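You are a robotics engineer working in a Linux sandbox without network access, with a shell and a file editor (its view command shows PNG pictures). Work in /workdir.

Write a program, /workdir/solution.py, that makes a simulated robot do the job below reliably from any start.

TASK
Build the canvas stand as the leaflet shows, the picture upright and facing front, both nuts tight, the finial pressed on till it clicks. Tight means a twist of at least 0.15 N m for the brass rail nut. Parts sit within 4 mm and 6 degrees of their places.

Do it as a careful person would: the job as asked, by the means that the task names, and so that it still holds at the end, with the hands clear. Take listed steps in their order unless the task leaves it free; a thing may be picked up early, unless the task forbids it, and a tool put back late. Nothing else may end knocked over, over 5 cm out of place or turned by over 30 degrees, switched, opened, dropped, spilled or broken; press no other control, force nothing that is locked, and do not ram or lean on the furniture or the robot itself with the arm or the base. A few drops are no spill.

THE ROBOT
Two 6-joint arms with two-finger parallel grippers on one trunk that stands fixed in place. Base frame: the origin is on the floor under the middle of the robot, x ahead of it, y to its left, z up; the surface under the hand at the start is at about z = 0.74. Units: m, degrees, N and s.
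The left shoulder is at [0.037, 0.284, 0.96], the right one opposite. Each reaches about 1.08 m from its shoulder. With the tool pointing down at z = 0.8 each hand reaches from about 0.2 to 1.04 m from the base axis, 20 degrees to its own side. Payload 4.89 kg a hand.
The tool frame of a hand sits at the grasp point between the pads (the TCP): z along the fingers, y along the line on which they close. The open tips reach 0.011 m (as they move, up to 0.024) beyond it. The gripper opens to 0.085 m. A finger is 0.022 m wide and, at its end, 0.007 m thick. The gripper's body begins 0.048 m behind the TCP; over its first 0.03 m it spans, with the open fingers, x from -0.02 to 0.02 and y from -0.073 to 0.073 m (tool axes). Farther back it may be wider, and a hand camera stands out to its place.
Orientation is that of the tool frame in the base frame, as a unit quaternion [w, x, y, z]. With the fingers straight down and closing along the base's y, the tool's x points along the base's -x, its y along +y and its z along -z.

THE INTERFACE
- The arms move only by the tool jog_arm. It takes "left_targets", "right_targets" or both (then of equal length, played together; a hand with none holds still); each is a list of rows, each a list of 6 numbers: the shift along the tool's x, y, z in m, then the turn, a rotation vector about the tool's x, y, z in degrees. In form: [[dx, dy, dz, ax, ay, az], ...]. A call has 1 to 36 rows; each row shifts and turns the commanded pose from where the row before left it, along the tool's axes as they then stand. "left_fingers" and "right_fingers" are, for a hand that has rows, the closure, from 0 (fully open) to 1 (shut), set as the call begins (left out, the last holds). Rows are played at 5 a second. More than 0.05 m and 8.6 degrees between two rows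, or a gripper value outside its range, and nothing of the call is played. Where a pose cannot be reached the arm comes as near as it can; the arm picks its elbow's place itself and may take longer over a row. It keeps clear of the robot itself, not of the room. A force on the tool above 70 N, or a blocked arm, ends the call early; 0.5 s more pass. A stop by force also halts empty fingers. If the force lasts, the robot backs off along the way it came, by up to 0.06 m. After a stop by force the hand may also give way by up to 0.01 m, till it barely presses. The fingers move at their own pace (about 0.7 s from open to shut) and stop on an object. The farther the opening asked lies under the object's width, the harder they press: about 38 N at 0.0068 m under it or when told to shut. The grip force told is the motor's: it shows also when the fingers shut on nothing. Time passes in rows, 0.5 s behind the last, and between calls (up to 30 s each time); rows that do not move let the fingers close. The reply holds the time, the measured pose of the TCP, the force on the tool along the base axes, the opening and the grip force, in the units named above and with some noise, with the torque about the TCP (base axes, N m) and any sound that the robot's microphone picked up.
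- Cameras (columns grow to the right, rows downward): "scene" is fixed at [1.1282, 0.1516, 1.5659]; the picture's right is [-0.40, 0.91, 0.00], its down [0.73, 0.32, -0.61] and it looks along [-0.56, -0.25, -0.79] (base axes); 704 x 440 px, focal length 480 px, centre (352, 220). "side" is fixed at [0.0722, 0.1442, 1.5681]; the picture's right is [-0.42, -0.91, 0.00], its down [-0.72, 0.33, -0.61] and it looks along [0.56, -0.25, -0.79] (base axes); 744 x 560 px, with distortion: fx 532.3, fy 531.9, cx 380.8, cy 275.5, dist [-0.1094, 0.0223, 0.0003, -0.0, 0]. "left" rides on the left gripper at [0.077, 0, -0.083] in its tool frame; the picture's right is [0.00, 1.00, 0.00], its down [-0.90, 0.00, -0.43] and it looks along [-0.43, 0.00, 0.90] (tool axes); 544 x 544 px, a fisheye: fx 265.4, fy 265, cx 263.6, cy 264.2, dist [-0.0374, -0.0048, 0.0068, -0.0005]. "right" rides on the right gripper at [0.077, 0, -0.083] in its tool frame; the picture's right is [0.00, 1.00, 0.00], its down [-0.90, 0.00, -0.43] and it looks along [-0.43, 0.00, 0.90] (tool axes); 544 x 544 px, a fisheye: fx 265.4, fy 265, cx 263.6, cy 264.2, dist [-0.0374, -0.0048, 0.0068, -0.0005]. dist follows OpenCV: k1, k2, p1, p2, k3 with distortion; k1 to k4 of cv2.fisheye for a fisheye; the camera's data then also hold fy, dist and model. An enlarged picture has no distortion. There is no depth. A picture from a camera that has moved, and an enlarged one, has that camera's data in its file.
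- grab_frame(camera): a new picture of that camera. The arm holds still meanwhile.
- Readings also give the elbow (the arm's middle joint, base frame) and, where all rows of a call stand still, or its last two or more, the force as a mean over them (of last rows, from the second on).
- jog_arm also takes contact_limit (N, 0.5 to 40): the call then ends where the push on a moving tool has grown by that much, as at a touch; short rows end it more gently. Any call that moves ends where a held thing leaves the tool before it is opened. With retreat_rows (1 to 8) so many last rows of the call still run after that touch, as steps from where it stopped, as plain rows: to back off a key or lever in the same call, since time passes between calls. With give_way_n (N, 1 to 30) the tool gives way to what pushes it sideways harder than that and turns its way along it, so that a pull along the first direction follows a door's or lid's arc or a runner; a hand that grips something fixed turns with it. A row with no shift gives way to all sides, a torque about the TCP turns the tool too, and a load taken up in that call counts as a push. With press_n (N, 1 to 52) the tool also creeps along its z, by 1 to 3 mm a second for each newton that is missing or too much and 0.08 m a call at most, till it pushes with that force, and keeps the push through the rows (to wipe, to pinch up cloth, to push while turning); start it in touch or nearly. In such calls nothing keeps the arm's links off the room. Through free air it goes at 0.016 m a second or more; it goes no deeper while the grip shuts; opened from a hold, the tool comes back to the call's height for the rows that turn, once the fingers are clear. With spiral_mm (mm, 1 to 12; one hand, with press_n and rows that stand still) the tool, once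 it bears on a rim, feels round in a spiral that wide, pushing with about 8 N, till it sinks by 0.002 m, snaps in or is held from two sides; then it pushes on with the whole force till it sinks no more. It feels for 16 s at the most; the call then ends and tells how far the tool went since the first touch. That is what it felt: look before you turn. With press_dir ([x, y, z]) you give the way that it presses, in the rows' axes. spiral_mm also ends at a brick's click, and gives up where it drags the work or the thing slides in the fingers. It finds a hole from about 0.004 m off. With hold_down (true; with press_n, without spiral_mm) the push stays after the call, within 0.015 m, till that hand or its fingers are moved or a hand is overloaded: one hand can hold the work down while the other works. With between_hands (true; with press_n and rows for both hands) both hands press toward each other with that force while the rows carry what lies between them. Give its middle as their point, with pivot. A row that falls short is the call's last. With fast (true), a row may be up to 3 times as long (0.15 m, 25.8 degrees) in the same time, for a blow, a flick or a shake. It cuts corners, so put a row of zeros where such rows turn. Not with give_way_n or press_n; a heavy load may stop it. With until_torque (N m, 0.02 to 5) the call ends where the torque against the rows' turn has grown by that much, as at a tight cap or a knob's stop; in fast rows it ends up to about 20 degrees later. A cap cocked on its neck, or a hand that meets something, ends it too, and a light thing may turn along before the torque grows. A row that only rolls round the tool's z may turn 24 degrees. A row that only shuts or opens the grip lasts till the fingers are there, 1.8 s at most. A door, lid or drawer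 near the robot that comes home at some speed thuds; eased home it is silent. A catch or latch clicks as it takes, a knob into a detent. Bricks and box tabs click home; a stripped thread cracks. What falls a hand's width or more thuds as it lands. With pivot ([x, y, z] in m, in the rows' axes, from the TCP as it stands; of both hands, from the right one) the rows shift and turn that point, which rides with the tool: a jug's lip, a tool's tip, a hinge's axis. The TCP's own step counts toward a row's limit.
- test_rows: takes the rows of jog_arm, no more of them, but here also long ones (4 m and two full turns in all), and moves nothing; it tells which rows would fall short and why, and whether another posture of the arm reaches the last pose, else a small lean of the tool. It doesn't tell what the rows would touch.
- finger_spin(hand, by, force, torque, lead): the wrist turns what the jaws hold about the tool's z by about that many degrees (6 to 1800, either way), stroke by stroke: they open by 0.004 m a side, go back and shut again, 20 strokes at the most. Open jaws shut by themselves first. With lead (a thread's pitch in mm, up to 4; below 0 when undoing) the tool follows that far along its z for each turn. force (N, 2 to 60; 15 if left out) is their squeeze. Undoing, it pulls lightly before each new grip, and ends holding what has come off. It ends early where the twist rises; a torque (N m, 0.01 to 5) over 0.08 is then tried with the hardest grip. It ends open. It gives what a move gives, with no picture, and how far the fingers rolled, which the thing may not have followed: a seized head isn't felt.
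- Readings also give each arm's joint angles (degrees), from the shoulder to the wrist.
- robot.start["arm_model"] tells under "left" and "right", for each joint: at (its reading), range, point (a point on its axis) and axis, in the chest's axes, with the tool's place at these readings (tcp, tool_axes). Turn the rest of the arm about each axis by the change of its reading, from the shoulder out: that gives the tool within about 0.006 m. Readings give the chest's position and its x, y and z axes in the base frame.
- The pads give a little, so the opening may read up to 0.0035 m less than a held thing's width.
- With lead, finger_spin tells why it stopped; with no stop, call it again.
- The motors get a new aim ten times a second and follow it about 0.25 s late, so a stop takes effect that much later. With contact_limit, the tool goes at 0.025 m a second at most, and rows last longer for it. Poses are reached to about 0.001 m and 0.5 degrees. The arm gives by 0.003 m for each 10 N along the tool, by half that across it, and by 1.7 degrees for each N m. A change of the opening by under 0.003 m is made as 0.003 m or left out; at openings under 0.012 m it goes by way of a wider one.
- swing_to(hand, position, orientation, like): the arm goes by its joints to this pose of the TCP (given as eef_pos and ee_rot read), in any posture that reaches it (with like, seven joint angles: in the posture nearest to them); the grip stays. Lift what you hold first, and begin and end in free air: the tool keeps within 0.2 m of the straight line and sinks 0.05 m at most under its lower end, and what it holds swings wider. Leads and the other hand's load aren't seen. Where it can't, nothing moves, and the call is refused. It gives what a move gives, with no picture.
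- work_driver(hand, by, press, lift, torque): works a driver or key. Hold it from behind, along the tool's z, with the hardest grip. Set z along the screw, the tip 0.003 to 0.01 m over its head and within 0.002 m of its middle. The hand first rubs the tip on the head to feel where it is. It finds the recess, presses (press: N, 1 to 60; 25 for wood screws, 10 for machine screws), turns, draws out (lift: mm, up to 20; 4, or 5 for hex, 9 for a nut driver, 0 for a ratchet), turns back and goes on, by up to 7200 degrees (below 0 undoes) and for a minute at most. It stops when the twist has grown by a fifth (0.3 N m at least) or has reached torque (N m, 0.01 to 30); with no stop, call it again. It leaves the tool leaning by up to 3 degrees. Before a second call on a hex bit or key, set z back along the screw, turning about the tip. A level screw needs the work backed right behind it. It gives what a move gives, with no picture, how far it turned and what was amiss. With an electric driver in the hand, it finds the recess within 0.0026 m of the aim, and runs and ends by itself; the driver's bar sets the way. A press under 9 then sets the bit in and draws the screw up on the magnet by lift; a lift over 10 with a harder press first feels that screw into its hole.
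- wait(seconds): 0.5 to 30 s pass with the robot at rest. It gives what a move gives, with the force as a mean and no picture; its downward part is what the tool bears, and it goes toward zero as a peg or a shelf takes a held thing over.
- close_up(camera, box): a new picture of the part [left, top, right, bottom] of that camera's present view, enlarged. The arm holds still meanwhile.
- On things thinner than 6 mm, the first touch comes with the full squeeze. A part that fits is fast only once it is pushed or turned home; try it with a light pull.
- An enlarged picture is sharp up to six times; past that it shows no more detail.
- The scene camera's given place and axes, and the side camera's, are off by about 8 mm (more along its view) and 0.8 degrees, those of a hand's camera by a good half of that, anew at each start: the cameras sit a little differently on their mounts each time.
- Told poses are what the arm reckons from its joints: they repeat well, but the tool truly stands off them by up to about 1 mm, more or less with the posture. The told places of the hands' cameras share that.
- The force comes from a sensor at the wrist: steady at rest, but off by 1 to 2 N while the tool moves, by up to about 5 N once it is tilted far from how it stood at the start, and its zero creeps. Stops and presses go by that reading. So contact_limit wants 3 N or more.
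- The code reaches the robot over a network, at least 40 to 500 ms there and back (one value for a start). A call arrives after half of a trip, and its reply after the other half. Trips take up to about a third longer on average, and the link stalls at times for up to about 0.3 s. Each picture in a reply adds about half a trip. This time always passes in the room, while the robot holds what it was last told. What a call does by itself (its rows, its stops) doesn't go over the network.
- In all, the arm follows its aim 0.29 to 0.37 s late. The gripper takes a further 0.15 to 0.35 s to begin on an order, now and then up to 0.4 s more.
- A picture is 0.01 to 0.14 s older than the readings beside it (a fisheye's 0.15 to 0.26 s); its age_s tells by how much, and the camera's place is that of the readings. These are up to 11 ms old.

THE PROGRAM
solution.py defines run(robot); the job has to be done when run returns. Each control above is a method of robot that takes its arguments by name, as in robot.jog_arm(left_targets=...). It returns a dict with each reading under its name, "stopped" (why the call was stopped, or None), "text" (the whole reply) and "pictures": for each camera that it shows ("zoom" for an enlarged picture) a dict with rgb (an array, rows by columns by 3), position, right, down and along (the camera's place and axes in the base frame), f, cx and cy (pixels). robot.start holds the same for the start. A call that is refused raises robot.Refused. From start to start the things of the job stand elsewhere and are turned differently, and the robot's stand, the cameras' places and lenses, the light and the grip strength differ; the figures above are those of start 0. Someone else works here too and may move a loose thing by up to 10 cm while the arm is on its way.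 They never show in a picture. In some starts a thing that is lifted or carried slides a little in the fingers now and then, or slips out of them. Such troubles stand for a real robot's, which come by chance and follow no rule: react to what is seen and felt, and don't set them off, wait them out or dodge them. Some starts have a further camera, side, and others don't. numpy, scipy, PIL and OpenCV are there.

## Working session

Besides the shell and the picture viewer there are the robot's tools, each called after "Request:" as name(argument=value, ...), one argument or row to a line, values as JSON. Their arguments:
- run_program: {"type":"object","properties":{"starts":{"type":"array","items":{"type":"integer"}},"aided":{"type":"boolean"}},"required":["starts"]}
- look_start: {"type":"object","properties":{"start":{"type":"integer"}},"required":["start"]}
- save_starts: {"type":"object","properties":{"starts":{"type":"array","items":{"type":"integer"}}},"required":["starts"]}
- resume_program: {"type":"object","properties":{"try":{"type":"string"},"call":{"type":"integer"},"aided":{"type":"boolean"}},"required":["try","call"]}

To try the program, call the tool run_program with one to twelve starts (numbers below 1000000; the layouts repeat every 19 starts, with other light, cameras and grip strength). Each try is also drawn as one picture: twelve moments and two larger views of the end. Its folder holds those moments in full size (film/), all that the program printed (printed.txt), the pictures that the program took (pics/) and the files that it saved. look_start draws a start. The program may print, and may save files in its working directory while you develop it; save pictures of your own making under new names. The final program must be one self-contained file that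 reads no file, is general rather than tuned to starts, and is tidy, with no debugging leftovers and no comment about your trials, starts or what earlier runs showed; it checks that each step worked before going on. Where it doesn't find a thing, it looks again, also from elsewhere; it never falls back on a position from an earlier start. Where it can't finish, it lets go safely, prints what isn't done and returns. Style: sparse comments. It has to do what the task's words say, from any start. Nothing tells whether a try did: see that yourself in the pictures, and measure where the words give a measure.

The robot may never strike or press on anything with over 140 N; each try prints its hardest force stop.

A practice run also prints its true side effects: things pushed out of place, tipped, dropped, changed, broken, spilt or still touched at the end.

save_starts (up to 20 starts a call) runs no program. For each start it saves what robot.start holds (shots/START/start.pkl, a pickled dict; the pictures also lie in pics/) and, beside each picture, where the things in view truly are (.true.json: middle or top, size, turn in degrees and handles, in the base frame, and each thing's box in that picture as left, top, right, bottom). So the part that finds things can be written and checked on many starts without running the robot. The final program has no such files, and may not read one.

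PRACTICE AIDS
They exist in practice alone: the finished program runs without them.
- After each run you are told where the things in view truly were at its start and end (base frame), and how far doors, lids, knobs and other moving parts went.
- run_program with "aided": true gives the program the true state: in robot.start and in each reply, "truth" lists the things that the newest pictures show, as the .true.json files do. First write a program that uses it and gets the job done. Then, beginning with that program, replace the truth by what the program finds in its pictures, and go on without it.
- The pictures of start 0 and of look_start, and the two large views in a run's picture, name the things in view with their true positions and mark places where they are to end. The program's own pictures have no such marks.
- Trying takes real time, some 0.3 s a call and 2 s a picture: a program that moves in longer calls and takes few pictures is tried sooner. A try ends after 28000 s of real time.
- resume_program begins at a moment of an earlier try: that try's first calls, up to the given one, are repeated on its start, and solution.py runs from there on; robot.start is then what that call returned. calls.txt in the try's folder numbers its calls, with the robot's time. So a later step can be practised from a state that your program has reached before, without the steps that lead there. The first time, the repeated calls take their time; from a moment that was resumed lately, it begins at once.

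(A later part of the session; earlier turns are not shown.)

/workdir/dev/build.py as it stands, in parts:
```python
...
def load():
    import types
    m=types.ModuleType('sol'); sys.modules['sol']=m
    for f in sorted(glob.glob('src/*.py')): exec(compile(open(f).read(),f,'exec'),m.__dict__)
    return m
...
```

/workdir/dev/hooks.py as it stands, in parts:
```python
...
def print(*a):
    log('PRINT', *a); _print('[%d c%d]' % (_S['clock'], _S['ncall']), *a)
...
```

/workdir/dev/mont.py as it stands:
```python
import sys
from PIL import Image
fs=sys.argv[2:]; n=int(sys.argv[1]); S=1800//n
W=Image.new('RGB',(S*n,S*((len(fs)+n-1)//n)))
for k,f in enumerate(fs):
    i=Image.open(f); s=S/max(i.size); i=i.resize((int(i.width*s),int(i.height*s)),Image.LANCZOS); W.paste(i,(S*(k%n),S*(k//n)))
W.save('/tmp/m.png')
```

Request:
run_program(
  starts=[1026,1027,1028,1029,1030,1031,1032,1033,1034,1035,1036,1037],
)

```text
start 1026: the program ran to its end; ended at 1433 s after 565 calls; force stops 0; side effects: none; picture: runs/030_start1026/film.png
truly, at the start (base frame, m): easel foot middle [0.593, -0.185, 0.767], turned -178.0 degrees; easel upright middle [0.741, -0.134, 0.747], turned 175.0 degrees; ledge peg middle [0.665, -0.021, 0.758], turned 99.0 degrees; easel upright middle [0.794, -0.172, 0.747], turned -176.0 degrees; ledge peg middle [0.49, 0.024, 0.758], turned 22.0 degrees; canvas ledge middle [0.405, -0.16, 0.751], turned -90.0 degrees; easel top rail middle [0.915, -0.096, 0.747], turned 84.0 degrees; easel mast middle [0.839, -0.168, 0.746], turned 180.0 degrees; little sunset canvas middle [0.31, -0.187, 0.838], turned 65.0 degrees; canvas clamp middle [0.299, -0.039, 0.752], turned -119.0 degrees; blue dipper pot middle [0.404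, -0.01, 0.765], turned -62.0 degrees; brass rail nut middle [0.626, -0.018, 0.747], turned -102.0 degrees; brass rail nut middle [0.55, -0.034, 0.747], turned 113.0 degrees; mast finial middle [0.47, -0.05, 0.752], turned -63.0 degrees; leaflet middle [0.6, -0.391, 0.873], turned -180.0 degrees; leaflet middle [0.555, -0.589, 0.873], turned 0.0 degrees
truly, at the end (base frame, m): easel foot middle [0.593, -0.187, 0.767], turned -178.0 degrees; easel upright middle [0.677, -0.23, 0.865], turned -178.0 degrees; ledge peg middle [0.513, -0.22, 0.814], turned -180.0 degrees; easel upright middle [0.514, -0.236, 0.865], turned -178.0 degrees; ledge peg middle [0.676, -0.213, 0.814], turned -177.0 degrees; canvas ledge middle [0.595, -0.214, 0.833], turned -178.0 degrees; easel top rail middle [0.596, -0.25, 0.951], turned -178.0 degrees; easel mast middle [0.595, -0.242, 0.908], turned -178.0 degrees; little sunset canvas middle [0.596, -0.223, 0.927], turned -178.0 degrees; canvas clamp middle [0.596, -0.25, 1.019], turned -178.0 degrees; blue dipper pot middle [0.591, -0.131, 0.781], turned 120.0 degrees; brass rail nut middle [0.677, -0.248, 0.965], turned -2.0 degrees; brass rail nut middle [0.514, -0.255, 0.965], turned -143.0 degrees; mast finial middle [0.596, -0.27, 1.057], turned 63.0 degrees; leaflet middle [0.555, -0.589, 0.873], turned 0.0 degrees
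truly, parts that move: brown carton right bottom flap turns from 90 (shut) to 0 (open) degrees: -0 at the start, -0 to -0 on the way, -0 at the end
[293 c138] Setback: the part left the fingers
[504 c246] Setback: the part left the fingers
[1425 c563] The canvas stand is built.
1432.9 calls 565 cpu 176 wall 2675

start 1027: the program ran to its end; ended at 1566 s after 611 calls; force stops 0; side effects: none; picture: runs/030_start1027/film.png
truly, at the start (base frame, m): easel foot middle [0.653, -0.158, 0.767], turned 175.0 degrees; easel upright middle [0.8, -0.155, 0.747], turned -180.0 degrees; ledge peg middle [0.497, 0.01, 0.758], turned 74.0 degrees; easel upright middle [0.847, -0.143, 0.747], turned 178.0 degrees; ledge peg middle [0.384, -0.059, 0.758], turned -115.0 degrees; canvas ledge middle [0.482, -0.165, 0.751], turned -96.0 degrees; easel top rail middle [0.983, -0.246, 0.747], turned 81.0 degrees; easel mast middle [0.914, -0.173, 0.746], turned -178.0 degrees; little sunset canvas middle [0.363, -0.256, 0.838], turned 90.0 degrees; canvas clamp middle [0.388, -0.13, 0.752], turned 106.0 degrees; blue dipper pot middle [0.325, 0.007, 0.765], turned -80.0 degrees; brass rail nut middle [0.683, -0.018, 0.747], turned -39.0 degrees; brass rail nut middle [0.598, -0.02, 0.747], turned 72.0 degrees; mast finial middle [0.542, -0.025, 0.752], turned 90.0 degrees; leaflet middle [0.65, -0.391, 0.873], turned -180.0 degrees; leaflet middle [0.605, -0.589, 0.873], turned 0.0 degrees
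truly, at the end (base frame, m): easel foot middle [0.652, -0.161, 0.767], turned 175.0 degrees; easel upright middle [0.566, -0.199, 0.865], turned 174.0 degrees; ledge peg middle [0.73, -0.198, 0.814], turned -179.0 degrees; easel upright middle [0.729, -0.215, 0.865], turned 174.0 degrees; ledge peg middle [0.568, -0.182, 0.814], turned 151.0 degrees; canvas ledge middle [0.649, -0.188, 0.833], turned 175.0 degrees; easel top rail middle [0.646, -0.224, 0.95], turned 175.0 degrees; easel mast middle [0.647, -0.216, 0.908], turned 175.0 degrees; little sunset canvas middle [0.648, -0.197, 0.927], turned 175.0 degrees; canvas clamp middle [0.646, -0.224, 1.019], turned 175.0 degrees; blue dipper pot middle [0.657, -0.105, 0.781], turned 5.0 degrees; brass rail nut middle [0.727, -0.233, 0.965], turned -6.0 degrees; brass rail nut middle [0.564, -0.218, 0.965], turned -174.0 degrees; mast finial middle [0.644, -0.244, 1.057], turned 130.0 degrees; leaflet middle [0.605, -0.589, 0.873], turned 0.0 degrees
truly, parts that move: brown carton right wall turns from 90 (shut) to 0 (open) degrees: 2 at the start, 2 to 2 on the way, 2 at the end
[175 c60] Setback: the upright is not where it was
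[1558 c609] The canvas stand is built.
1566.0 calls 611 cpu 222 wall 2917

start 1028: the program ran to its end; ended at 1366 s after 529 calls; force stops 0; side effects: none; picture: runs/030_start1028/film.png
truly, at the start (base frame, m): easel foot middle [0.542, -0.127, 0.767], turned 179.0 degrees; easel upright middle [0.698, -0.057, 0.747], turned 174.0 degrees; ledge peg middle [0.644, 0.005, 0.758], turned -26.0 degrees; easel upright middle [0.75, -0.105, 0.747], turned -180.0 degrees; ledge peg middle [0.849, -0.248, 0.758], turned 70.0 degrees; canvas ledge middle [0.348, -0.049, 0.751], turned -93.0 degrees; easel top rail middle [0.876, -0.051, 0.747], turned 91.0 degrees; easel mast middle [0.795, -0.096, 0.746], turned -178.0 degrees; little sunset canvas middle [0.251, -0.232, 0.838], turned 119.0 degrees; canvas clamp middle [0.267, -0.041, 0.752], turned -98.0 degrees; blue dipper pot middle [0.246, 0.033, 0.765], turned -103.0 degrees; brass rail nut middle [0.58, 0.002, 0.747], turned 66.0 degrees; brass rail nut middle [0.52, 0.02, 0.747], turned -164.0 degrees; mast finial middle [0.441, 0.017, 0.752], turned 40.0 degrees; leaflet middle [0.55, -0.34, 0.873], turned -180.0 degrees; leaflet middle [0.505, -0.539, 0.873], turned 0.0 degrees
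truly, at the end (base frame, m): easel foot middle [0.542, -0.128, 0.767], turned 179.0 degrees; easel upright middle [0.623, -0.175, 0.865], turned 178.0 degrees; ledge peg middle [0.624, -0.159, 0.814], turned 0.0 degrees; easel upright middle [0.459, -0.172, 0.865], turned 178.0 degrees; ledge peg middle [0.46, -0.155, 0.814], turned -4.0 degrees; canvas ledge middle [0.541, -0.155, 0.833], turned 179.0 degrees; easel top rail middle [0.541, -0.19, 0.951], turned 179.0 degrees; easel mast middle [0.541, -0.182, 0.909], turned 179.0 degrees; little sunset canvas middle [0.541, -0.163, 0.927], turned 179.0 degrees; canvas clamp middle [0.542, -0.19, 1.02], turned 179.0 degrees; blue dipper pot middle [0.543, -0.072, 0.781], turned 0.0 degrees; brass rail nut middle [0.623, -0.194, 0.965], turned -103.0 degrees; brass rail nut middle [0.459, -0.19, 0.965], turned -48.0 degrees; mast finial middle [0.541, -0.21, 1.057], turned 116.0 degrees; leaflet middle [0.505, -0.539, 0.873], turned 0.0 degrees
truly, parts that move: brown carton right wall turns from 90 (shut) to 0 (open) degrees: 2 at the start, 2 to 2 on the way, 2 at the end
[1358 c527] The canvas stand is built.
1365.9 calls 529 cpu 191 wall 2675

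start 1029: the program ran to its end; ended at 1090 s after 355 calls; force stops 0; side effects: mini peg1 on the floor; picture: runs/030_start1029/film.png
truly, at the start (base frame, m): easel foot middle [0.589, 0.021, 0.767], turned -176.0 degrees; easel upright middle [0.751, 0.046, 0.747], turned 178.0 degrees; ledge peg middle [0.71, 0.15, 0.758], turned 154.0 degrees; easel upright middle [0.795, 0.064, 0.747], turned 179.0 degrees; ledge peg middle [0.667, 0.203, 0.758], turned 127.0 degrees; canvas ledge middle [0.408, 0.055, 0.751], turned -92.0 degrees; easel top rail middle [0.933, 0.116, 0.747], turned -88.0 degrees; easel mast middle [0.852, 0.066, 0.746], turned -177.0 degrees; little sunset canvas middle [0.304, -0.008, 0.838], turned 76.0 degrees; canvas clamp middle [0.312, 0.106, 0.752], turned -102.0 degrees; blue dipper pot middle [0.29, 0.186, 0.765], turned -122.0 degrees; brass rail nut middle [0.618, 0.199, 0.747], turned 149.0 degrees; brass rail nut middle [0.559, 0.188, 0.747], turned 71.0 degrees; mast finial middle [0.495, 0.185, 0.752], turned -155.0 degrees; leaflet middle [0.6, -0.19, 0.873], turned -180.0 degrees; leaflet middle [0.555, -0.389, 0.873], turned 0.0 degrees
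truly, at the end (base frame, m): easel foot middle [0.59, 0.021, 0.767], turned -176.0 degrees; easel upright middle [0.675, -0.019, 0.865], turned -176.0 degrees; ledge peg middle [0.674, -0.002, 0.814], turned 169.0 degrees; easel upright middle [0.511, -0.032, 0.865], turned -176.0 degrees; ledge peg middle [0.877, 0.288, 0.008], turned -88.0 degrees; canvas ledge middle [0.408, 0.055, 0.751], turned -92.0 degrees; easel top rail middle [0.933, 0.116, 0.747], turned -88.0 degrees; easel mast middle [0.852, 0.066, 0.746], turned -177.0 degrees; little sunset canvas middle [0.304, -0.008, 0.838], turned 76.0 degrees; canvas clamp middle [0.312, 0.106, 0.752], turned -102.0 degrees; blue dipper pot middle [0.29, 0.186, 0.765], turned -122.0 degrees; brass rail nut middle [0.618, 0.199, 0.747], turned 149.0 degrees; brass rail nut middle [0.559, 0.188, 0.747], turned 71.0 degrees; mast finial middle [0.495, 0.185, 0.752], turned -155.0 degrees
truly, parts that move: brown carton back top flap turns from 90 (shut) to 0 (open) degrees: 0 at the start, 0 to 0 on the way, 0 at the end
[363 c164] Setback: the part left the fingers
[641 c241] Setback: no peg was found
[803 c281] Setback: no peg was found
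[934 c317] Setback: no peg was found
[1076 c353] Setback: no peg was found
[1076 c353] Stopped: the peg could not be fitted. Not fitted: peg, ledge, rail, nut, nut, mast, canvas, clamp, pot, finial.
1089.9 calls 355 cpu 539 wall 2108

start 1030: the program ran to its end; ended at 342 s after 68 calls; force stops 0; side effects: none; picture: runs/030_start1030/film.png
truly, at the start (base frame, m): easel foot middle [0.532, -0.162, 0.767], turned 175.0 degrees; easel upright middle [0.683, -0.13, 0.747], turned -177.0 degrees; ledge peg middle [0.74, -0.008, 0.758], turned -125.0 degrees; easel upright middle [0.734, -0.158, 0.747], turned -180.0 degrees; ledge peg middle [0.619, -0.01, 0.758], turned -42.0 degrees; canvas ledge middle [0.346, -0.141, 0.751], turned -84.0 degrees; easel top rail middle [0.88, -0.105, 0.747], turned 93.0 degrees; easel mast middle [0.798, -0.183, 0.746], turned 178.0 degrees; little sunset canvas middle [0.254, -0.322, 0.838], turned 107.0 degrees; canvas clamp middle [0.22, -0.12, 0.752], turned -84.0 degrees; blue dipper pot middle [0.237, -0.03, 0.765], turned 158.0 degrees; brass rail nut middle [0.55, -0.016, 0.747], turned -86.0 degrees; brass rail nut middle [0.5, 0.003, 0.747], turned 76.0 degrees; mast finial middle [0.432, -0.033, 0.752], turned 98.0 degrees; leaflet middle [0.55, -0.382, 0.873], turned 179.0 degrees; leaflet middle [0.505, -0.589, 0.873], turned 0.0 degrees
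truly, at the end (base frame, m): easel foot middle [0.532, -0.162, 0.767], turned 175.0 degrees; easel upright middle [0.683, -0.13, 0.747], turned -177.0 degrees; ledge peg middle [0.74, -0.008, 0.758], turned -125.0 degrees; easel upright middle [0.734, -0.158, 0.747], turned -180.0 degrees; ledge peg middle [0.619, -0.01, 0.758], turned -42.0 degrees; canvas ledge middle [0.346, -0.141, 0.751], turned -84.0 degrees; easel top rail middle [0.88, -0.105, 0.747], turned 93.0 degrees; easel mast middle [0.798, -0.183, 0.746], turned 178.0 degrees; little sunset canvas middle [0.254, -0.322, 0.838], turned 107.0 degrees; canvas clamp middle [0.22, -0.12, 0.752], turned -84.0 degrees; blue dipper pot middle [0.237, -0.03, 0.765], turned 158.0 degrees; brass rail nut middle [0.55, -0.016, 0.747], turned -86.0 degrees; brass rail nut middle [0.5, 0.003, 0.747], turned 76.0 degrees; mast finial middle [0.432, -0.033, 0.752], turned 98.0 degrees; leaflet middle [0.505, -0.589, 0.873], turned 0.0 degrees
[300 c66] Stopped: no rail was found. Not fitted: ledge, mast, rail, upright, upright, clamp, pot, nut, nut, finial, peg, peg, canvas.
341.8 calls 68 cpu 337 wall 889

start 1031: the program ran to its end; ended at 1434 s after 564 calls; force stops 0; side effects: none; picture: runs/030_start1031/film.png
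truly, at the start (base frame, m): easel foot middle [0.557, -0.175, 0.767], turned 178.0 degrees; easel upright middle [0.693, -0.161, 0.747], turned -180.0 degrees; ledge peg middle [0.435, 0.004, 0.758], turned -97.0 degrees; easel upright middle [0.744, -0.092, 0.747], turned -177.0 degrees; ledge peg middle [0.4, -0.035, 0.758], turned -54.0 degrees; canvas ledge middle [0.333, -0.131, 0.751], turned -90.0 degrees; easel top rail middle [0.863, -0.146, 0.747], turned 87.0 degrees; easel mast middle [0.805, -0.255, 0.746], turned 177.0 degrees; little sunset canvas middle [0.271, -0.29, 0.838], turned 90.0 degrees; canvas clamp middle [0.237, -0.17, 0.752], turned -159.0 degrees; blue dipper pot middle [0.251, -0.038, 0.765], turned -37.0 degrees; brass rail nut middle [0.553, -0.011, 0.747], turned 122.0 degrees; brass rail nut middle [0.5, -0.025, 0.747], turned 90.0 degrees; mast finial middle [0.403, -0.103, 0.752], turned 100.0 degrees; leaflet middle [0.558, -0.385, 0.873], turned -179.0 degrees; leaflet middle [0.505, -0.589, 0.873], turned 0.0 degrees
truly, at the end (base frame, m): easel foot middle [0.557, -0.177, 0.767], turned 178.0 degrees; easel upright middle [0.473, -0.22, 0.865], turned 177.0 degrees; ledge peg middle [0.638, -0.209, 0.814], turned 171.0 degrees; easel upright middle [0.637, -0.226, 0.865], turned 177.0 degrees; ledge peg middle [0.474, -0.203, 0.814], turned 20.0 degrees; canvas ledge middle [0.556, -0.204, 0.833], turned 178.0 degrees; easel top rail middle [0.554, -0.239, 0.951], turned 178.0 degrees; easel mast middle [0.555, -0.231, 0.909], turned 178.0 degrees; little sunset canvas middle [0.555, -0.213, 0.927], turned 178.0 degrees; canvas clamp middle [0.554, -0.239, 1.02], turned 179.0 degrees; blue dipper pot middle [0.559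, -0.121, 0.781], turned 65.0 degrees; brass rail nut middle [0.636, -0.244, 0.965], turned -92.0 degrees; brass rail nut middle [0.473, -0.238, 0.965], turned -118.0 degrees; mast finial middle [0.554, -0.259, 1.057], turned 107.0 degrees; leaflet middle [0.505, -0.589, 0.873], turned 0.0 degrees
truly, parts that move: brown carton right bottom flap turns from 90 (shut) to 0 (open) degrees: -0 at the start, -0 to -0 on the way, -0 at the end
[250 c89] Setback: the upright is not where it was
[1426 c562] The canvas stand is built.
1433.7 calls 564 cpu 181 wall 2805

start 1032: the program ran to its end; ended at 1381 s after 519 calls; force stops 0; side effects: none; picture: runs/030_start1032/film.png
truly, at the start (base frame, m): easel foot middle [0.65, -0.02, 0.767], turned -180.0 degrees; easel upright middle [0.811, 0.035, 0.747], turned 178.0 degrees; ledge peg middle [0.698, 0.112, 0.758], turned 142.0 degrees; easel upright middle [0.856, 0.043, 0.747], turned -177.0 degrees; ledge peg middle [0.74, 0.117, 0.758], turned -157.0 degrees; canvas ledge middle [0.453, -0.023, 0.751], turned -94.0 degrees; easel top rail middle [0.964, 0.017, 0.747], turned -96.0 degrees; easel mast middle [0.905, -0.023, 0.746], turned -179.0 degrees; little sunset canvas middle [0.359, -0.14, 0.838], turned 77.0 degrees; canvas clamp middle [0.353, 0.009, 0.752], turned -174.0 degrees; blue dipper pot middle [0.351, 0.112, 0.765], turned 38.0 degrees; brass rail nut middle [0.652, 0.147, 0.747], turned 17.0 degrees; brass rail nut middle [0.562, 0.138, 0.747], turned 111.0 degrees; mast finial middle [0.478, 0.145, 0.752], turned 111.0 degrees; leaflet middle [0.65, -0.241, 0.873], turned -180.0 degrees; leaflet middle [0.605, -0.439, 0.873], turned 0.0 degrees
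truly, at the end (base frame, m): easel foot middle [0.65, -0.022, 0.767], turned -180.0 degrees; easel upright middle [0.731, -0.067, 0.865], turned -180.0 degrees; ledge peg middle [0.568, -0.051, 0.814], turned 174.0 degrees; easel upright middle [0.568, -0.068, 0.865], turned -180.0 degrees; ledge peg middle [0.731, -0.051, 0.814], turned 158.0 degrees; canvas ledge middle [0.65, -0.049, 0.833], turned -180.0 degrees; easel top rail middle [0.649, -0.084, 0.951], turned 0.0 degrees; easel mast middle [0.65, -0.076, 0.909], turned -180.0 degrees; little sunset canvas middle [0.65, -0.057, 0.927], turned 180.0 degrees; canvas clamp middle [0.65, -0.083, 1.019], turned -179.0 degrees; blue dipper pot middle [0.649, 0.034, 0.781], turned -141.0 degrees; brass rail nut middle [0.731, -0.086, 0.965], turned 108.0 degrees; brass rail nut middle [0.568, -0.086, 0.965], turned 144.0 degrees; mast finial middle [0.65, -0.103, 1.057], turned 62.0 degrees
[1370 c517] The canvas stand is built.
1380.4 calls 519 cpu 162 wall 2679

start 1033: the simulator could not run this start; take another

start 1034: the program ran to its end; ended at 1450 s after 550 calls; force stops 0; side effects: none; picture: runs/030_start1034/film.png
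truly, at the start (base frame, m): easel foot middle [0.579, -0.074, 0.767], turned -173.0 degrees; easel upright middle [0.746, -0.066, 0.747], turned -169.0 degrees; ledge peg middle [0.802, 0.094, 0.758], turned 56.0 degrees; easel upright middle [0.8, -0.055, 0.747], turned -180.0 degrees; ledge peg middle [0.636, 0.123, 0.758], turned -19.0 degrees; canvas ledge middle [0.402, -0.034, 0.751], turned 87.0 degrees; easel top rail middle [0.927, -0.008, 0.747], turned -80.0 degrees; easel mast middle [0.849, -0.044, 0.746], turned -179.0 degrees; little sunset canvas middle [0.314, -0.128, 0.838], turned 87.0 degrees; canvas clamp middle [0.279, -0.012, 0.752], turned 169.0 degrees; blue dipper pot middle [0.294, 0.081, 0.765], turned -108.0 degrees; brass rail nut middle [0.654, 0.071, 0.747], turned -123.0 degrees; brass rail nut middle [0.567, 0.065, 0.747], turned 97.0 degrees; mast finial middle [0.464, 0.08, 0.752], turned 89.0 degrees; leaflet middle [0.6, -0.291, 0.873], turned -180.0 degrees; leaflet middle [0.555, -0.489, 0.873], turned 0.0 degrees
truly, at the end (base frame, m): easel foot middle [0.58, -0.075, 0.767], turned -173.0 degrees; easel upright middle [0.666, -0.111, 0.865], turned -174.0 degrees; ledge peg middle [0.502, -0.114, 0.814], turned -180.0 degrees; easel upright middle [0.504, -0.131, 0.865], turned -173.0 degrees; ledge peg middle [0.664, -0.094, 0.814], turned 0.0 degrees; canvas ledge middle [0.583, -0.102, 0.833], turned -173.0 degrees; easel top rail middle [0.587, -0.138, 0.951], turned 7.0 degrees; easel mast middle [0.586, -0.13, 0.908], turned -173.0 degrees; little sunset canvas middle [0.584, -0.111, 0.927], turned -173.0 degrees; canvas clamp middle [0.587, -0.138, 1.019], turned -173.0 degrees; blue dipper pot middle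 [0.573, -0.02, 0.781], turned 79.0 degrees; brass rail nut middle [0.506, -0.149, 0.965], turned -76.0 degrees; brass rail nut middle [0.668, -0.13, 0.965], turned -171.0 degrees; mast finial middle [0.59, -0.157, 1.057], turned -131.0 degrees; leaflet middle [0.555, -0.489, 0.873], turned 0.0 degrees
truly, parts that move: brown carton right bottom flap turns from 90 (shut) to 0 (open) degrees: -0 at the start, -0 to -0 on the way, -0 at the end
[189 c75] Setback: the upright is not where it was
[1444 c549] The canvas stand is built.
1449.5 calls 550 cpu 215 wall 2788

start 1035: the program ran to its end; ended at 1439 s after 552 calls; force stops 0; side effects: none; picture: runs/030_start1035/film.png
truly, at the start (base frame, m): easel foot middle [0.611, -0.128, 0.767], turned 177.0 degrees; easel upright middle [0.761, -0.07, 0.747], turned -177.0 degrees; ledge peg middle [0.471, -0.101, 0.758], turned -15.0 degrees; easel upright middle [0.8, -0.105, 0.747], turned -180.0 degrees; ledge peg middle [0.546, 0.052, 0.758], turned 149.0 degrees; canvas ledge middle [0.405, -0.11, 0.751], turned -90.0 degrees; easel top rail middle [0.921, -0.066, 0.747], turned -86.0 degrees; easel mast middle [0.848, -0.115, 0.746], turned 177.0 degrees; little sunset canvas middle [0.293, -0.168, 0.838], turned 87.0 degrees; canvas clamp middle [0.331, -0.042, 0.752], turned -91.0 degrees; blue dipper pot middle [0.327, 0.054, 0.765], turned 149.0 degrees; brass rail nut middle [0.615, 0.017, 0.747], turned -103.0 degrees; brass rail nut middle [0.522, 0.004, 0.747], turned -5.0 degrees; mast finial middle [0.451, 0.052, 0.752], turned 61.0 degrees; leaflet middle [0.6, -0.341, 0.873], turned -180.0 degrees; leaflet middle [0.555, -0.539, 0.873], turned 0.0 degrees
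truly, at the end (base frame, m): easel foot middle [0.611, -0.13, 0.767], turned 177.0 degrees; easel upright middle [0.691, -0.181, 0.865], turned 176.0 degrees; ledge peg middle [0.692, -0.164, 0.814], turned -27.0 degrees; easel upright middle [0.527, -0.171, 0.865], turned 176.0 degrees; ledge peg middle [0.528, -0.154, 0.814], turned 174.0 degrees; canvas ledge middle [0.61, -0.157, 0.833], turned 177.0 degrees; easel top rail middle [0.608, -0.193, 0.951], turned -3.0 degrees; easel mast middle [0.609, -0.184, 0.908], turned 177.0 degrees; little sunset canvas middle [0.61, -0.165, 0.927], turned 177.0 degrees; canvas clamp middle [0.608, -0.193, 1.019], turned 177.0 degrees; blue dipper pot middle [0.614, -0.074, 0.781], turned -34.0 degrees; brass rail nut middle [0.526, -0.19, 0.965], turned -7.0 degrees; brass rail nut middle [0.69, -0.199, 0.965], turned 83.0 degrees; mast finial middle [0.607, -0.213, 1.057], turned 106.0 degrees; leaflet middle [0.555, -0.539, 0.873], turned 0.0 degrees
truly, parts that move: brown carton right bottom flap turns from 90 (shut) to 0 (open) degrees: -0 at the start, -0 to -0 on the way, -0 at the end; brown carton right wall turns from 90 (shut) to 0 (open) degrees: 2 at the start, 2 to 2 on the way, 2 at the end
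[177 c74] Setback: the part left the fingers
[310 c136] Setback: the part left the fingers
[1431 c550] The canvas stand is built.
1439.0 calls 552 cpu 192 wall 2719

start 1036: the simulator could not run this start; take another

start 1037: the program ran to its end; ended at 49 s after 18 calls; force stops 0; side effects: none; picture: runs/030_start1037/film.png
truly, at the start (base frame, m): easel foot middle [0.664, -0.109, 0.767], turned -178.0 degrees; easel upright middle [0.813, -0.106, 0.747], turned 179.0 degrees; ledge peg middle [0.795, 0.027, 0.758], turned 0.0 degrees; easel upright middle [0.865, -0.042, 0.747], turned 177.0 degrees; ledge peg middle [0.593, 0.009, 0.758], turned 6.0 degrees; canvas ledge middle [0.477, -0.114, 0.751], turned -85.0 degrees; easel top rail middle [0.986, -0.017, 0.747], turned 91.0 degrees; easel mast middle [0.926, -0.168, 0.746], turned -176.0 degrees; little sunset canvas middle [0.36, -0.174, 0.838], turned 102.0 degrees; canvas clamp middle [0.375, -0.031, 0.752], turned 113.0 degrees; blue dipper pot middle [0.388, 0.048, 0.765], turned -86.0 degrees; brass rail nut middle [0.635, 0.047, 0.747], turned 120.0 degrees; brass rail nut middle [0.55, 0.038, 0.747], turned -97.0 degrees; mast finial middle [0.499, 0.051, 0.752], turned -137.0 degrees; leaflet middle [0.65, -0.34, 0.873], turned -180.0 degrees; leaflet middle [0.605, -0.539, 0.873], turned 0.0 degrees
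truly, at the end (base frame, m): easel foot middle [0.664, -0.109, 0.767], turned -178.0 degrees; easel upright middle [0.813, -0.106, 0.747], turned 179.0 degrees; ledge peg middle [0.795, 0.027, 0.758], turned 0.0 degrees; easel upright middle [0.865, -0.042, 0.747], turned 177.0 degrees; ledge peg middle [0.593, 0.009, 0.758], turned 6.0 degrees; canvas ledge middle [0.477, -0.114, 0.751], turned -85.0 degrees; easel top rail middle [0.986, -0.017, 0.747], turned 91.0 degrees; easel mast middle [0.926, -0.168, 0.746], turned -176.0 degrees; little sunset canvas middle [0.36, -0.174, 0.838], turned 102.0 degrees; canvas clamp middle [0.375, -0.031, 0.752], turned 113.0 degrees; blue dipper pot middle [0.388, 0.048, 0.765], turned -86.0 degrees; brass rail nut middle [0.635, 0.047, 0.747], turned 120.0 degrees; brass rail nut middle [0.55, 0.038, 0.747], turned -97.0 degrees; mast finial middle [0.499, 0.051, 0.752], turned -137.0 degrees; leaflet middle [0.605, -0.539, 0.873], turned 0.0 degrees
[40 c16] Stopped: the left camera could not be calibrated. Not fitted: ledge, mast, rail, upright, upright, clamp, pot, nut, nut, finial, peg, peg, canvas.
48.8 calls 18 cpu 9 wall 76
```

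```bash
cd /workdir; cut -c1-230 runs/030_start1037/log.txt | grep -v "route\|travel"; ls runs/030_start1037
```

```text
   1.3 c1    jog_arm l 2 d [  0.   -0.  -76.8]  -> [ 608.2  160.9 1129.7] F [-0.1 -0.2 -0.3] M [0.04, -0.01, 0.0] w 85.3/0 
   2.5 c2    jog_arm r 1 d [ -0.1  -0.1 -35. ]  -> [ 565.9 -348.9 1130. ] F [ 0.4 -0.2 -0.1] M [0.04, 0.06, 0.0] w 85.3/0 
   2.5 c2 vantage left [21. 21. 46. 73. 81. 40.] 0.0s
   5.2 c3    jog_arm l 8 d [  29.8 -129.  -144.6]  -> [ 593.6   35.8 1282.6] F [-0.3  0.1  0.8] M [0.01, -0.03, 0.02] w 85.3/0 
   5.2 c4 view 0 left f 389.0 eye [ 520.1   26.  1363.3] faint 3.9 cam-tcp [-2.1  0.2  2.8]
   5.2 c4 locate foot [0] (0.86 0.83 400) [ 672.8 -108.6  767. ] [-1.0, -0.03, -0.0] [0. 0. 1.] 5.5s
   5.2 c4 vantage left [18. 35. 30. 69. 76. 48.] 0.0s
  13.7 c5    jog_arm l 6 d [-70.4 -45.9  41.6]  -> [ 678.8   12.5 1243.9] F [-0.9 -0.8  0.7] M [0.11, -0.12, 0.04] w 85.3/0 
  13.7 c6 view 1 left f 257.9 eye [ 612.1   -4.1 1334. ] faint 4.6 cam-tcp [ 0.4 -0.2  0. ]
  13.7 c6 locate leaflet [1] (0.79 0.72 140) [ 652.2 -339.6  863.1] [-1.0, -0.03, -0.0] [0. 0. 1.] 1.1s
  13.7 c6 vantage left [22. 48. 42. 84. 80. 51.] 0.0s
  18.4 c7    jog_arm l 10 d [-54.1 -28.1 252.1]  -> [719.4 -33.3 992.8] F [-0.6 -0.8  1.3] M [0.12, -0.14, -0.01] w 85.3/0 
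  18.4 c8 view 2 left f 555.8 eye [ 668.1  -61.1 1089.6] faint 3.4 cam-tcp [-0.   0.1  0.1]
  18.4 c8 fit 0 views [2] foot(0.37 1.00 168) 0.0s
  18.4 c8        tool[-7.59,-4.78,+2.44,+1.48,+0.78,+0.31]
  18.4 c8 vantage left [ 36.  53.  33.  81. 101. -63.] 0.0s
  24.6 c9    jog_arm l 21 d [ -0.3 -89.    0.9]  -> [ 658.8 -129.7  992.4] F [0.4 0.  0.3] M [0.02, 0.09, 0.0] w 85.3/0 
  24.6 c10 view 3 left f 675.6 eye [ 669.4  -73.4 1090.4] faint 2.6 cam-tcp [ 0.6  0.7 -0. ]
  24.6 c10 fit 1 views [3] foot(0.38 1.00 171) 0.0s
  24.6 c10        tool[,+4.31,+11.62,,+5.21,,-0.07,,-0.13,,-0.23]
  24.6 c10 vantage left [   3.   18.   98.  123.   55. -151.] 0.0s
  29.1 c11    jog_arm l 13 d [ 162.3 -111.5  -49.9]  -> [ 650.4  110.4 1011.7] F [-0.7 -1.   0.4] M [0.1, -0.06, 0.09] w 85.3/0 
  29.1 c12 view 4 left f 793.9 eye [ 714.7  185.5 1066.6] faint 3.4 cam-tcp [ 0.1 -0.6  0.1]
  29.1 c12 fit 2 views [4] foot(0.85 1.00 379) 0.0s
  29.1 c12        tool[+16.52,,+2.03,-12.58,,+0.15,,+0.09,,+0.05]
  29.1 c12 vantage left [  49.   28.   81.  121.  120. -157.] 0.0s
  33.6 c13    jog_arm l 13 d [-115.3  199.8    3.4]  -> [ 521.1 -123.5 1022.4] F [ 0.2  1.9 -0.8] M [-0.17, 0.07, -0.13] w 85.3/0 
  33.6 c14 view 5 left f 686.5 eye [ 543.4 -171.1 1122.3] faint 3.5 cam-tcp [-0.  -0.3  0.3]
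  33.6 c14 fit 3 views [5] foot(0.47 1.00 187) 0.0s
  33.6 c14        tool[+17.88,,-9.68,,+9.09,,-1.57,,-0.46,,-0.79]
  33.6 c14 vantage left [  5.  42.  54.  81.  58. -43.] 0.0s
  40.5 c15    jog_arm l 25 d [208.1  34.1   2.9]  -> [ 750.2   92.1 1012.7] F [-0.8 -1.   1.3] M [0.15, -0.17, 0.03] w 85.3/0 
  40.5 c16 view 6 left f 762.6 eye [ 714.9  183.8 1068.6] faint 3.8 cam-tcp [-0.7  0.1 -0.7]
  40.5 c16 fit 4 views [6] foot(0.50 1.00 229) 0.0s
  40.5 c16        tool[+6.64,-3.32,+2.81,-1.15,-2.07,-0.67]
  40.5 c16 PRINT Stopped: the left camera could not be calibrated. Not fitted: ledge, mast, rail, upright, upright, clamp, pot, nut, nut, finial, peg, peg, canvas.
  45.9 c17    jog_arm l 17 d [ 298.4  359.5 -372. ]  -> [ 530.1  588.2 1243.5] F [ 0.2 -0.8  0.3] M [0.11, 0.03, 0.0] w 85.3/0 
  48.8 c18    jog_arm r 9 d [ -24.4 -241.6 -114. ]  -> [ 528.6 -584.8 1244.4] F [ 0.2  0.6 -0.1] M [-0.08, 0.03, -0.02] w 85.3/0 
calls.txt
f000_002.jpg
f001_003.jpg
f002_004.jpg
f003_005.jpg
f004_006.jpg
film
film.png
log.txt
pics
printed.txt
solution.py
v000.pkl
v001.pkl
v002.pkl
v003.pkl
v004.pkl
v005.pkl
v006.pkl
```

```bash
cd /workdir; cut -c1-200 runs/030_start1030/log.txt | grep -v "route\|travel\|jog_arm\|vantage" | grep "rail\|view\|find_mat\|foot\|leaflet" | cut -c1-180 | head -70
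```

```text
   5.1 c4 view 0 left f 389.0 eye [ 518.6   26.8 1366.7] faint 4.5 cam-tcp [-0.3  0.4 -0.4]
   5.1 c4 locate foot [0] (0.85 0.79 398) [ 528.4 -156.7  767.3] [-1.0, 0.08, -0.0] [0. 0. 1.] 6.2s
  13.8 c6 view 1 left f 254.3 eye [ 427.4  -72.6 1392.3] faint 4.6 cam-tcp [-0.1 -0.2  0.1]
  13.8 c6 locate leaflet [1] (0.73 0.60 164) [ 547.1 -380.5  863.3] [-1.0, 0.02, -0.0] [0. 0. 1.] 1.5s
  18.6 c8 view 2 left f 565.2 eye [ 536.6 -119.8 1090.6] faint 3.5 cam-tcp [0.  0.4 0.1]
  18.6 c8 fit 0 views [2] foot(0.93 1.00 428) 0.0s
  24.1 c10 view 3 left f 657.7 eye [ 527.4 -118.1 1090.5] faint 2.8 cam-tcp [ 1.  -0.7 -0.1]
  24.1 c10 fit 1 views [3] foot(0.95 1.00 416) 0.0s
  28.4 c12 view 4 left f 1082.8 eye [ 300.9   78.9 1120.9] faint 3.5 cam-tcp [-0.  -0.5 -0.1]
  28.4 c12 fit 2 views [4] foot(0.91 1.00 441) 0.0s
  34.9 c14 view 5 left f 956.4 eye [ 464.9  265.1 1030.6] faint 3.7 cam-tcp [-0.5  0.8 -0.1]
  34.9 c14 fit 3 views [5] foot(0.87 1.00 382) 0.0s
  43.5 c17 view 6 left f 514.0 eye [ 496.3 -324.2 1014. ] faint 2.8 cam-tcp [-0.6 -0.4  0.5]
  43.5 c17 fit 4 views [6] foot(0.91 1.00 389) 0.0s
  53.6 c20 view 7 right f 592.6 eye [ 536.  -120.3 1090.7] faint 3.5 cam-tcp [-0.7 -0.3  0.3]
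  53.6 c20 fit 5 views [7] foot(0.96 1.00 441) 0.0s
  59.2 c22 view 8 right f 617.6 eye [ 530.9 -109.4 1090. ] faint 2.3 cam-tcp [ 1.3 -0.2  0. ]
  59.2 c22 fit 6 views [8] foot(0.97 1.00 446) 0.0s
  64.2 c24 view 9 right f 782.3 eye [ 575.9  138.2 1067. ] faint 3.4 cam-tcp [-0.3  1.1  0.2]
  64.2 c24 fit 7 views [9] foot(0.89 1.00 406) 0.0s
  70.7 c26 view 10 right f 517.4 eye [ 370.5 -251.7 1013.1] faint 3.3 cam-tcp [-0.  -1.3 -0.1]
  70.7 c26 fit 8 views [10] foot(0.92 1.00 405) 0.0s
  76.9 c28 view 11 right f 1077.2 eye [ 763.2 -310.  1120.5] faint 2.2 cam-tcp [-0.9  1.2 -0.8]
  76.9 c28 fit 9 views [11] foot(0.93 1.00 411) 0.0s
  76.9 c28 fit 10 views [2, 3, 4, 5, 6, 7, 8, 9, 10, 11] foot(0.93 0.92 4151) 0.4s
  76.9 c28 fit 11 views [1] leaflet(0.72 0.59 162) 0.0s
  76.9 c28        leaflet[+1.35,-2.90,-0.25,-0.00,+0.00,+0.04]
  76.9 c28 find_mat [ 457.6 -135.9   -0.2] [255. 150.   1.] 0.0s
  82.6 c30 view 12 right f 502.6 eye [ 618.4 -133.  1209.3] faint 4.2 cam-tcp [-0.1 -0.7  0.8]
  86.5 c32 view 13 right f 499.7 eye [ 516.6 -133.3 1208.9] faint 3.9 cam-tcp [ 0.3  0.4 -0.3]
  90.4 c34 view 14 right f 518.5 eye [ 410.1 -128.5 1208.7] faint 3.6 cam-tcp [-0.4 -0.5  0.1]
  93.5 c36 view 15 right f 534.9 eye [ 309.4 -128.6 1209.4] faint 2.8 cam-tcp [-0.   0.1  0. ]
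  93.5 c36 refit 12 views [12, 13, 14, 15] ledge(0.50 0.17 426) by [ 0.  0.  0.  0.  0. -0.] 0.4s
  93.5 c36 refit 13 views [12, 13, 14, 15] ledge(0.38 0.33 296) by [ 0.  0.  0.  0.  0. -0.] 0.4s
  93.5 c36 refit 14 views [12, 13, 14, 15] ledge(0.42 0.18 357) by [ 0.  0.  0.  0.  0. -0.] 0.4s
  93.5 c36 refit 15 views [12, 13, 14] mast(0.40 0.40 81) by [ 0.  0.  0.  0. -0.  0.] 0.2s
  93.5 c36 locate rail [12, 13, 14, 15] (0.32 0.20 109) [675.9 -84.9 746.5] [-0.05, 1.0, -0.0] [-0. -0.  1.] 7.9s
  93.5 c36 refit 16 views [12, 13, 14, 15] upright(0.40 0.01 166) by [ 0.  0.  0.  0. -0.  0.] 0.3s
  93.5 c36 refit 17 views [12, 13, 14, 15] upright(0.38 0.01 171) by [ 0.  0.  0.  0. -0. -0.] 0.3s
  93.5 c36 refit 18 views [12, 13, 14, 15] upright(0.37 0.01 155) by [ 0.  0.  0.  0.  0. -0.] 0.3s
  93.5 c36 refit 19 views [12, 13, 14, 15] upright(0.40 0.01 166) by [ 0.  0.  0.  0. -0.  0.] 0.3s
  93.5 c36 refit 20 views [12, 13, 14, 15] upright(0.38 0.01 171) by [ 0.  0.  0.  0. -0. -0.] 0.3s
  93.5 c36 refit 21 views [12, 13, 14, 15] upright(0.37 0.01 155) by [ 0.  0.  0.  0.  0. -0.] 0.3s
  93.5 c36 refit 22 views [12, 13, 14, 15] upright(0.40 0.04 177) by [0. 0. 0. 0. 0. 0.] 0.3s
  93.5 c36 refit 23 views [12, 13, 14, 15] nut(0.50 0.47 110) by [-1.1 -0.4 -0.2 -0.   0.  -0. ] 0.2s
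  93.5 c36 refit 24 views [12, 13, 14, 15] nut(0.50 0.47 110) by [-1.1 -0.4 -0.2 -0.   0.  -0. ] 0.2s
  93.5 c36 refit 25 views [14, 15] finial(0.37 0.24 27) by [ 0.  0.  0.  0.  0. -0.] 0.1s
  93.5 c36 refit 26 views [14, 15] finial(0.39 0.22 25) by [0. 0. 0. 0. 0. 0.] 0.1s
  93.5 c36 refit 27 views [14, 15] canvas(0.48 0.12 44) by [ 0.  0.  0. -0.  0.  0.] 0.1s
 127.1 c38 view 16 right f 910.6 eye [ 313.7 -551.7 1133.9] faint 2.8 cam-tcp [ 0.9 -0.8 -0.1]
 127.1 c38 refit 28 views [15, 16] canvas(0.58 0.25 98) by [-0.  -0.2 -0.   0.  -0.1 -0.1] 0.1s
 127.1 c38 refit 29 views [15, 16] canvas(0.58 0.25 98) by [-0.  -0.2 -0.   0.  -0.1 -0.1] 0.1s
 127.1 c38 refit 30 views [15, 16] canvas(0.58 0.31 106) by [ 0.   0.2 -0.1  0.  -0.  -0. ] 0.1s
 127.1 c38 refit 31 views [1] mast(0.43 0.41 40) by [ 0.  0.  0.  0.  0. -0.] 0.1s
 127.1 c38 refit 32 views [1] mast(0.36 0.10 41) by [0. 0. 0. 0. 0. 0.] 0.1s
 127.1 c38 refit 33 views [1] mast(0.32 0.03 35) by [ 0.  0.  0.  0.  0. -0.] 0.1s
 127.1 c38 refit 34 views [1] mast(0.36 0.03 39) by [ 0.  0.  0.  0.  0. -0.] 0.1s
 127.1 c38 refit 35 views [1] mast(0.38 0.04 37) by [ 0.  0.  0. -0.  0.  0.] 0.1s
 127.1 c38 refit 36 views [1] mast(0.38 0.29 35) by [0. 0. 0. 0. 0. 0.] 0.1s
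 127.1 c38 refit 37 views [1] mast(0.36 0.05 40) by [ 0.  0.  0.  0.  0. -0.] 0.1s
 127.1 c38 refit 38 views [1] mast(0.37 0.04 35) by [ 0.  0.  0.  0.  0. -0.] 0.1s
 137.3 c40 view 17 left f 570.7 eye [ 340.7  256.6 1025.9] faint 3.0 cam-tcp [ 0.7  0.5 -0.4]
 137.3 c40 refit 39 views [1, 17] mast(0.38 0.39 82) by [ 0.  0.  0.  0. -0. -0.] 0.1s
 137.3 c40 refit 40 views [1] rail(0.39 0.27 52) by [ 0.  0.  0.  0.  0. -0.] 0.1s
 137.3 c40 locate rail [1] (0.39 0.27 52) [286.   23.8 746.2] [1.0, -0.0, 0.0] [ 0. -0.  1.] 2.1s
 146.7 c42 view 18 left f 279.6 eye [ 577.    56.  1165.6] faint 4.4 cam-tcp [ 0.3 -0.6 -0. ]
 153.2 c44 view 19 left f 335.0 eye [ 286.6    8.3 1219.1] faint 3.7 cam-tcp [ 0.  -0.3  0.4]
 158.1 c46 view 20 left f 260.9 eye [ 336.6   61.6 1166. ] faint 3.3 cam-tcp [-0.2  0.6 -0.6]
 158.1 c46 refit 41 views [18, 19, 20] mast(0.46 0.28 127) by [0. 0. 0. 0. 0. 0.] 0.2s
 158.1 c46 refit 42 views [18, 19, 20] mast(0.45 0.25 125) by [ 0.  0.  0.  0. -0. -0.] 0.2s
```

```bash
cd /workdir; cat > /tmp/v.py <<'E'
import sys,pickle,cv2
out=[]
for a in sys.argv[1:]:
    run,i=a.split(':'); d=pickle.load(open(f'/workdir/runs/{run}/v{int(i):03d}.pkl','rb')); im=cv2.imdecode(d['picture']['png'],1)
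    f=f'/tmp/raw_{run}_{i}.png'; cv2.imwrite(f,im[...,::-1]); out.append(f)
print(' '.join(out))
E
python3 dev/mont.py 3 $(python3 /tmp/v.py 030_start1030:0 030_start1030:1 030_start1030:18) runs/030_start1037/f000_002.jpg runs/030_start1037/f001_003.jpg runs/030_start1037/f003_005.jpg | tail -3
```

```text
(no output)
```

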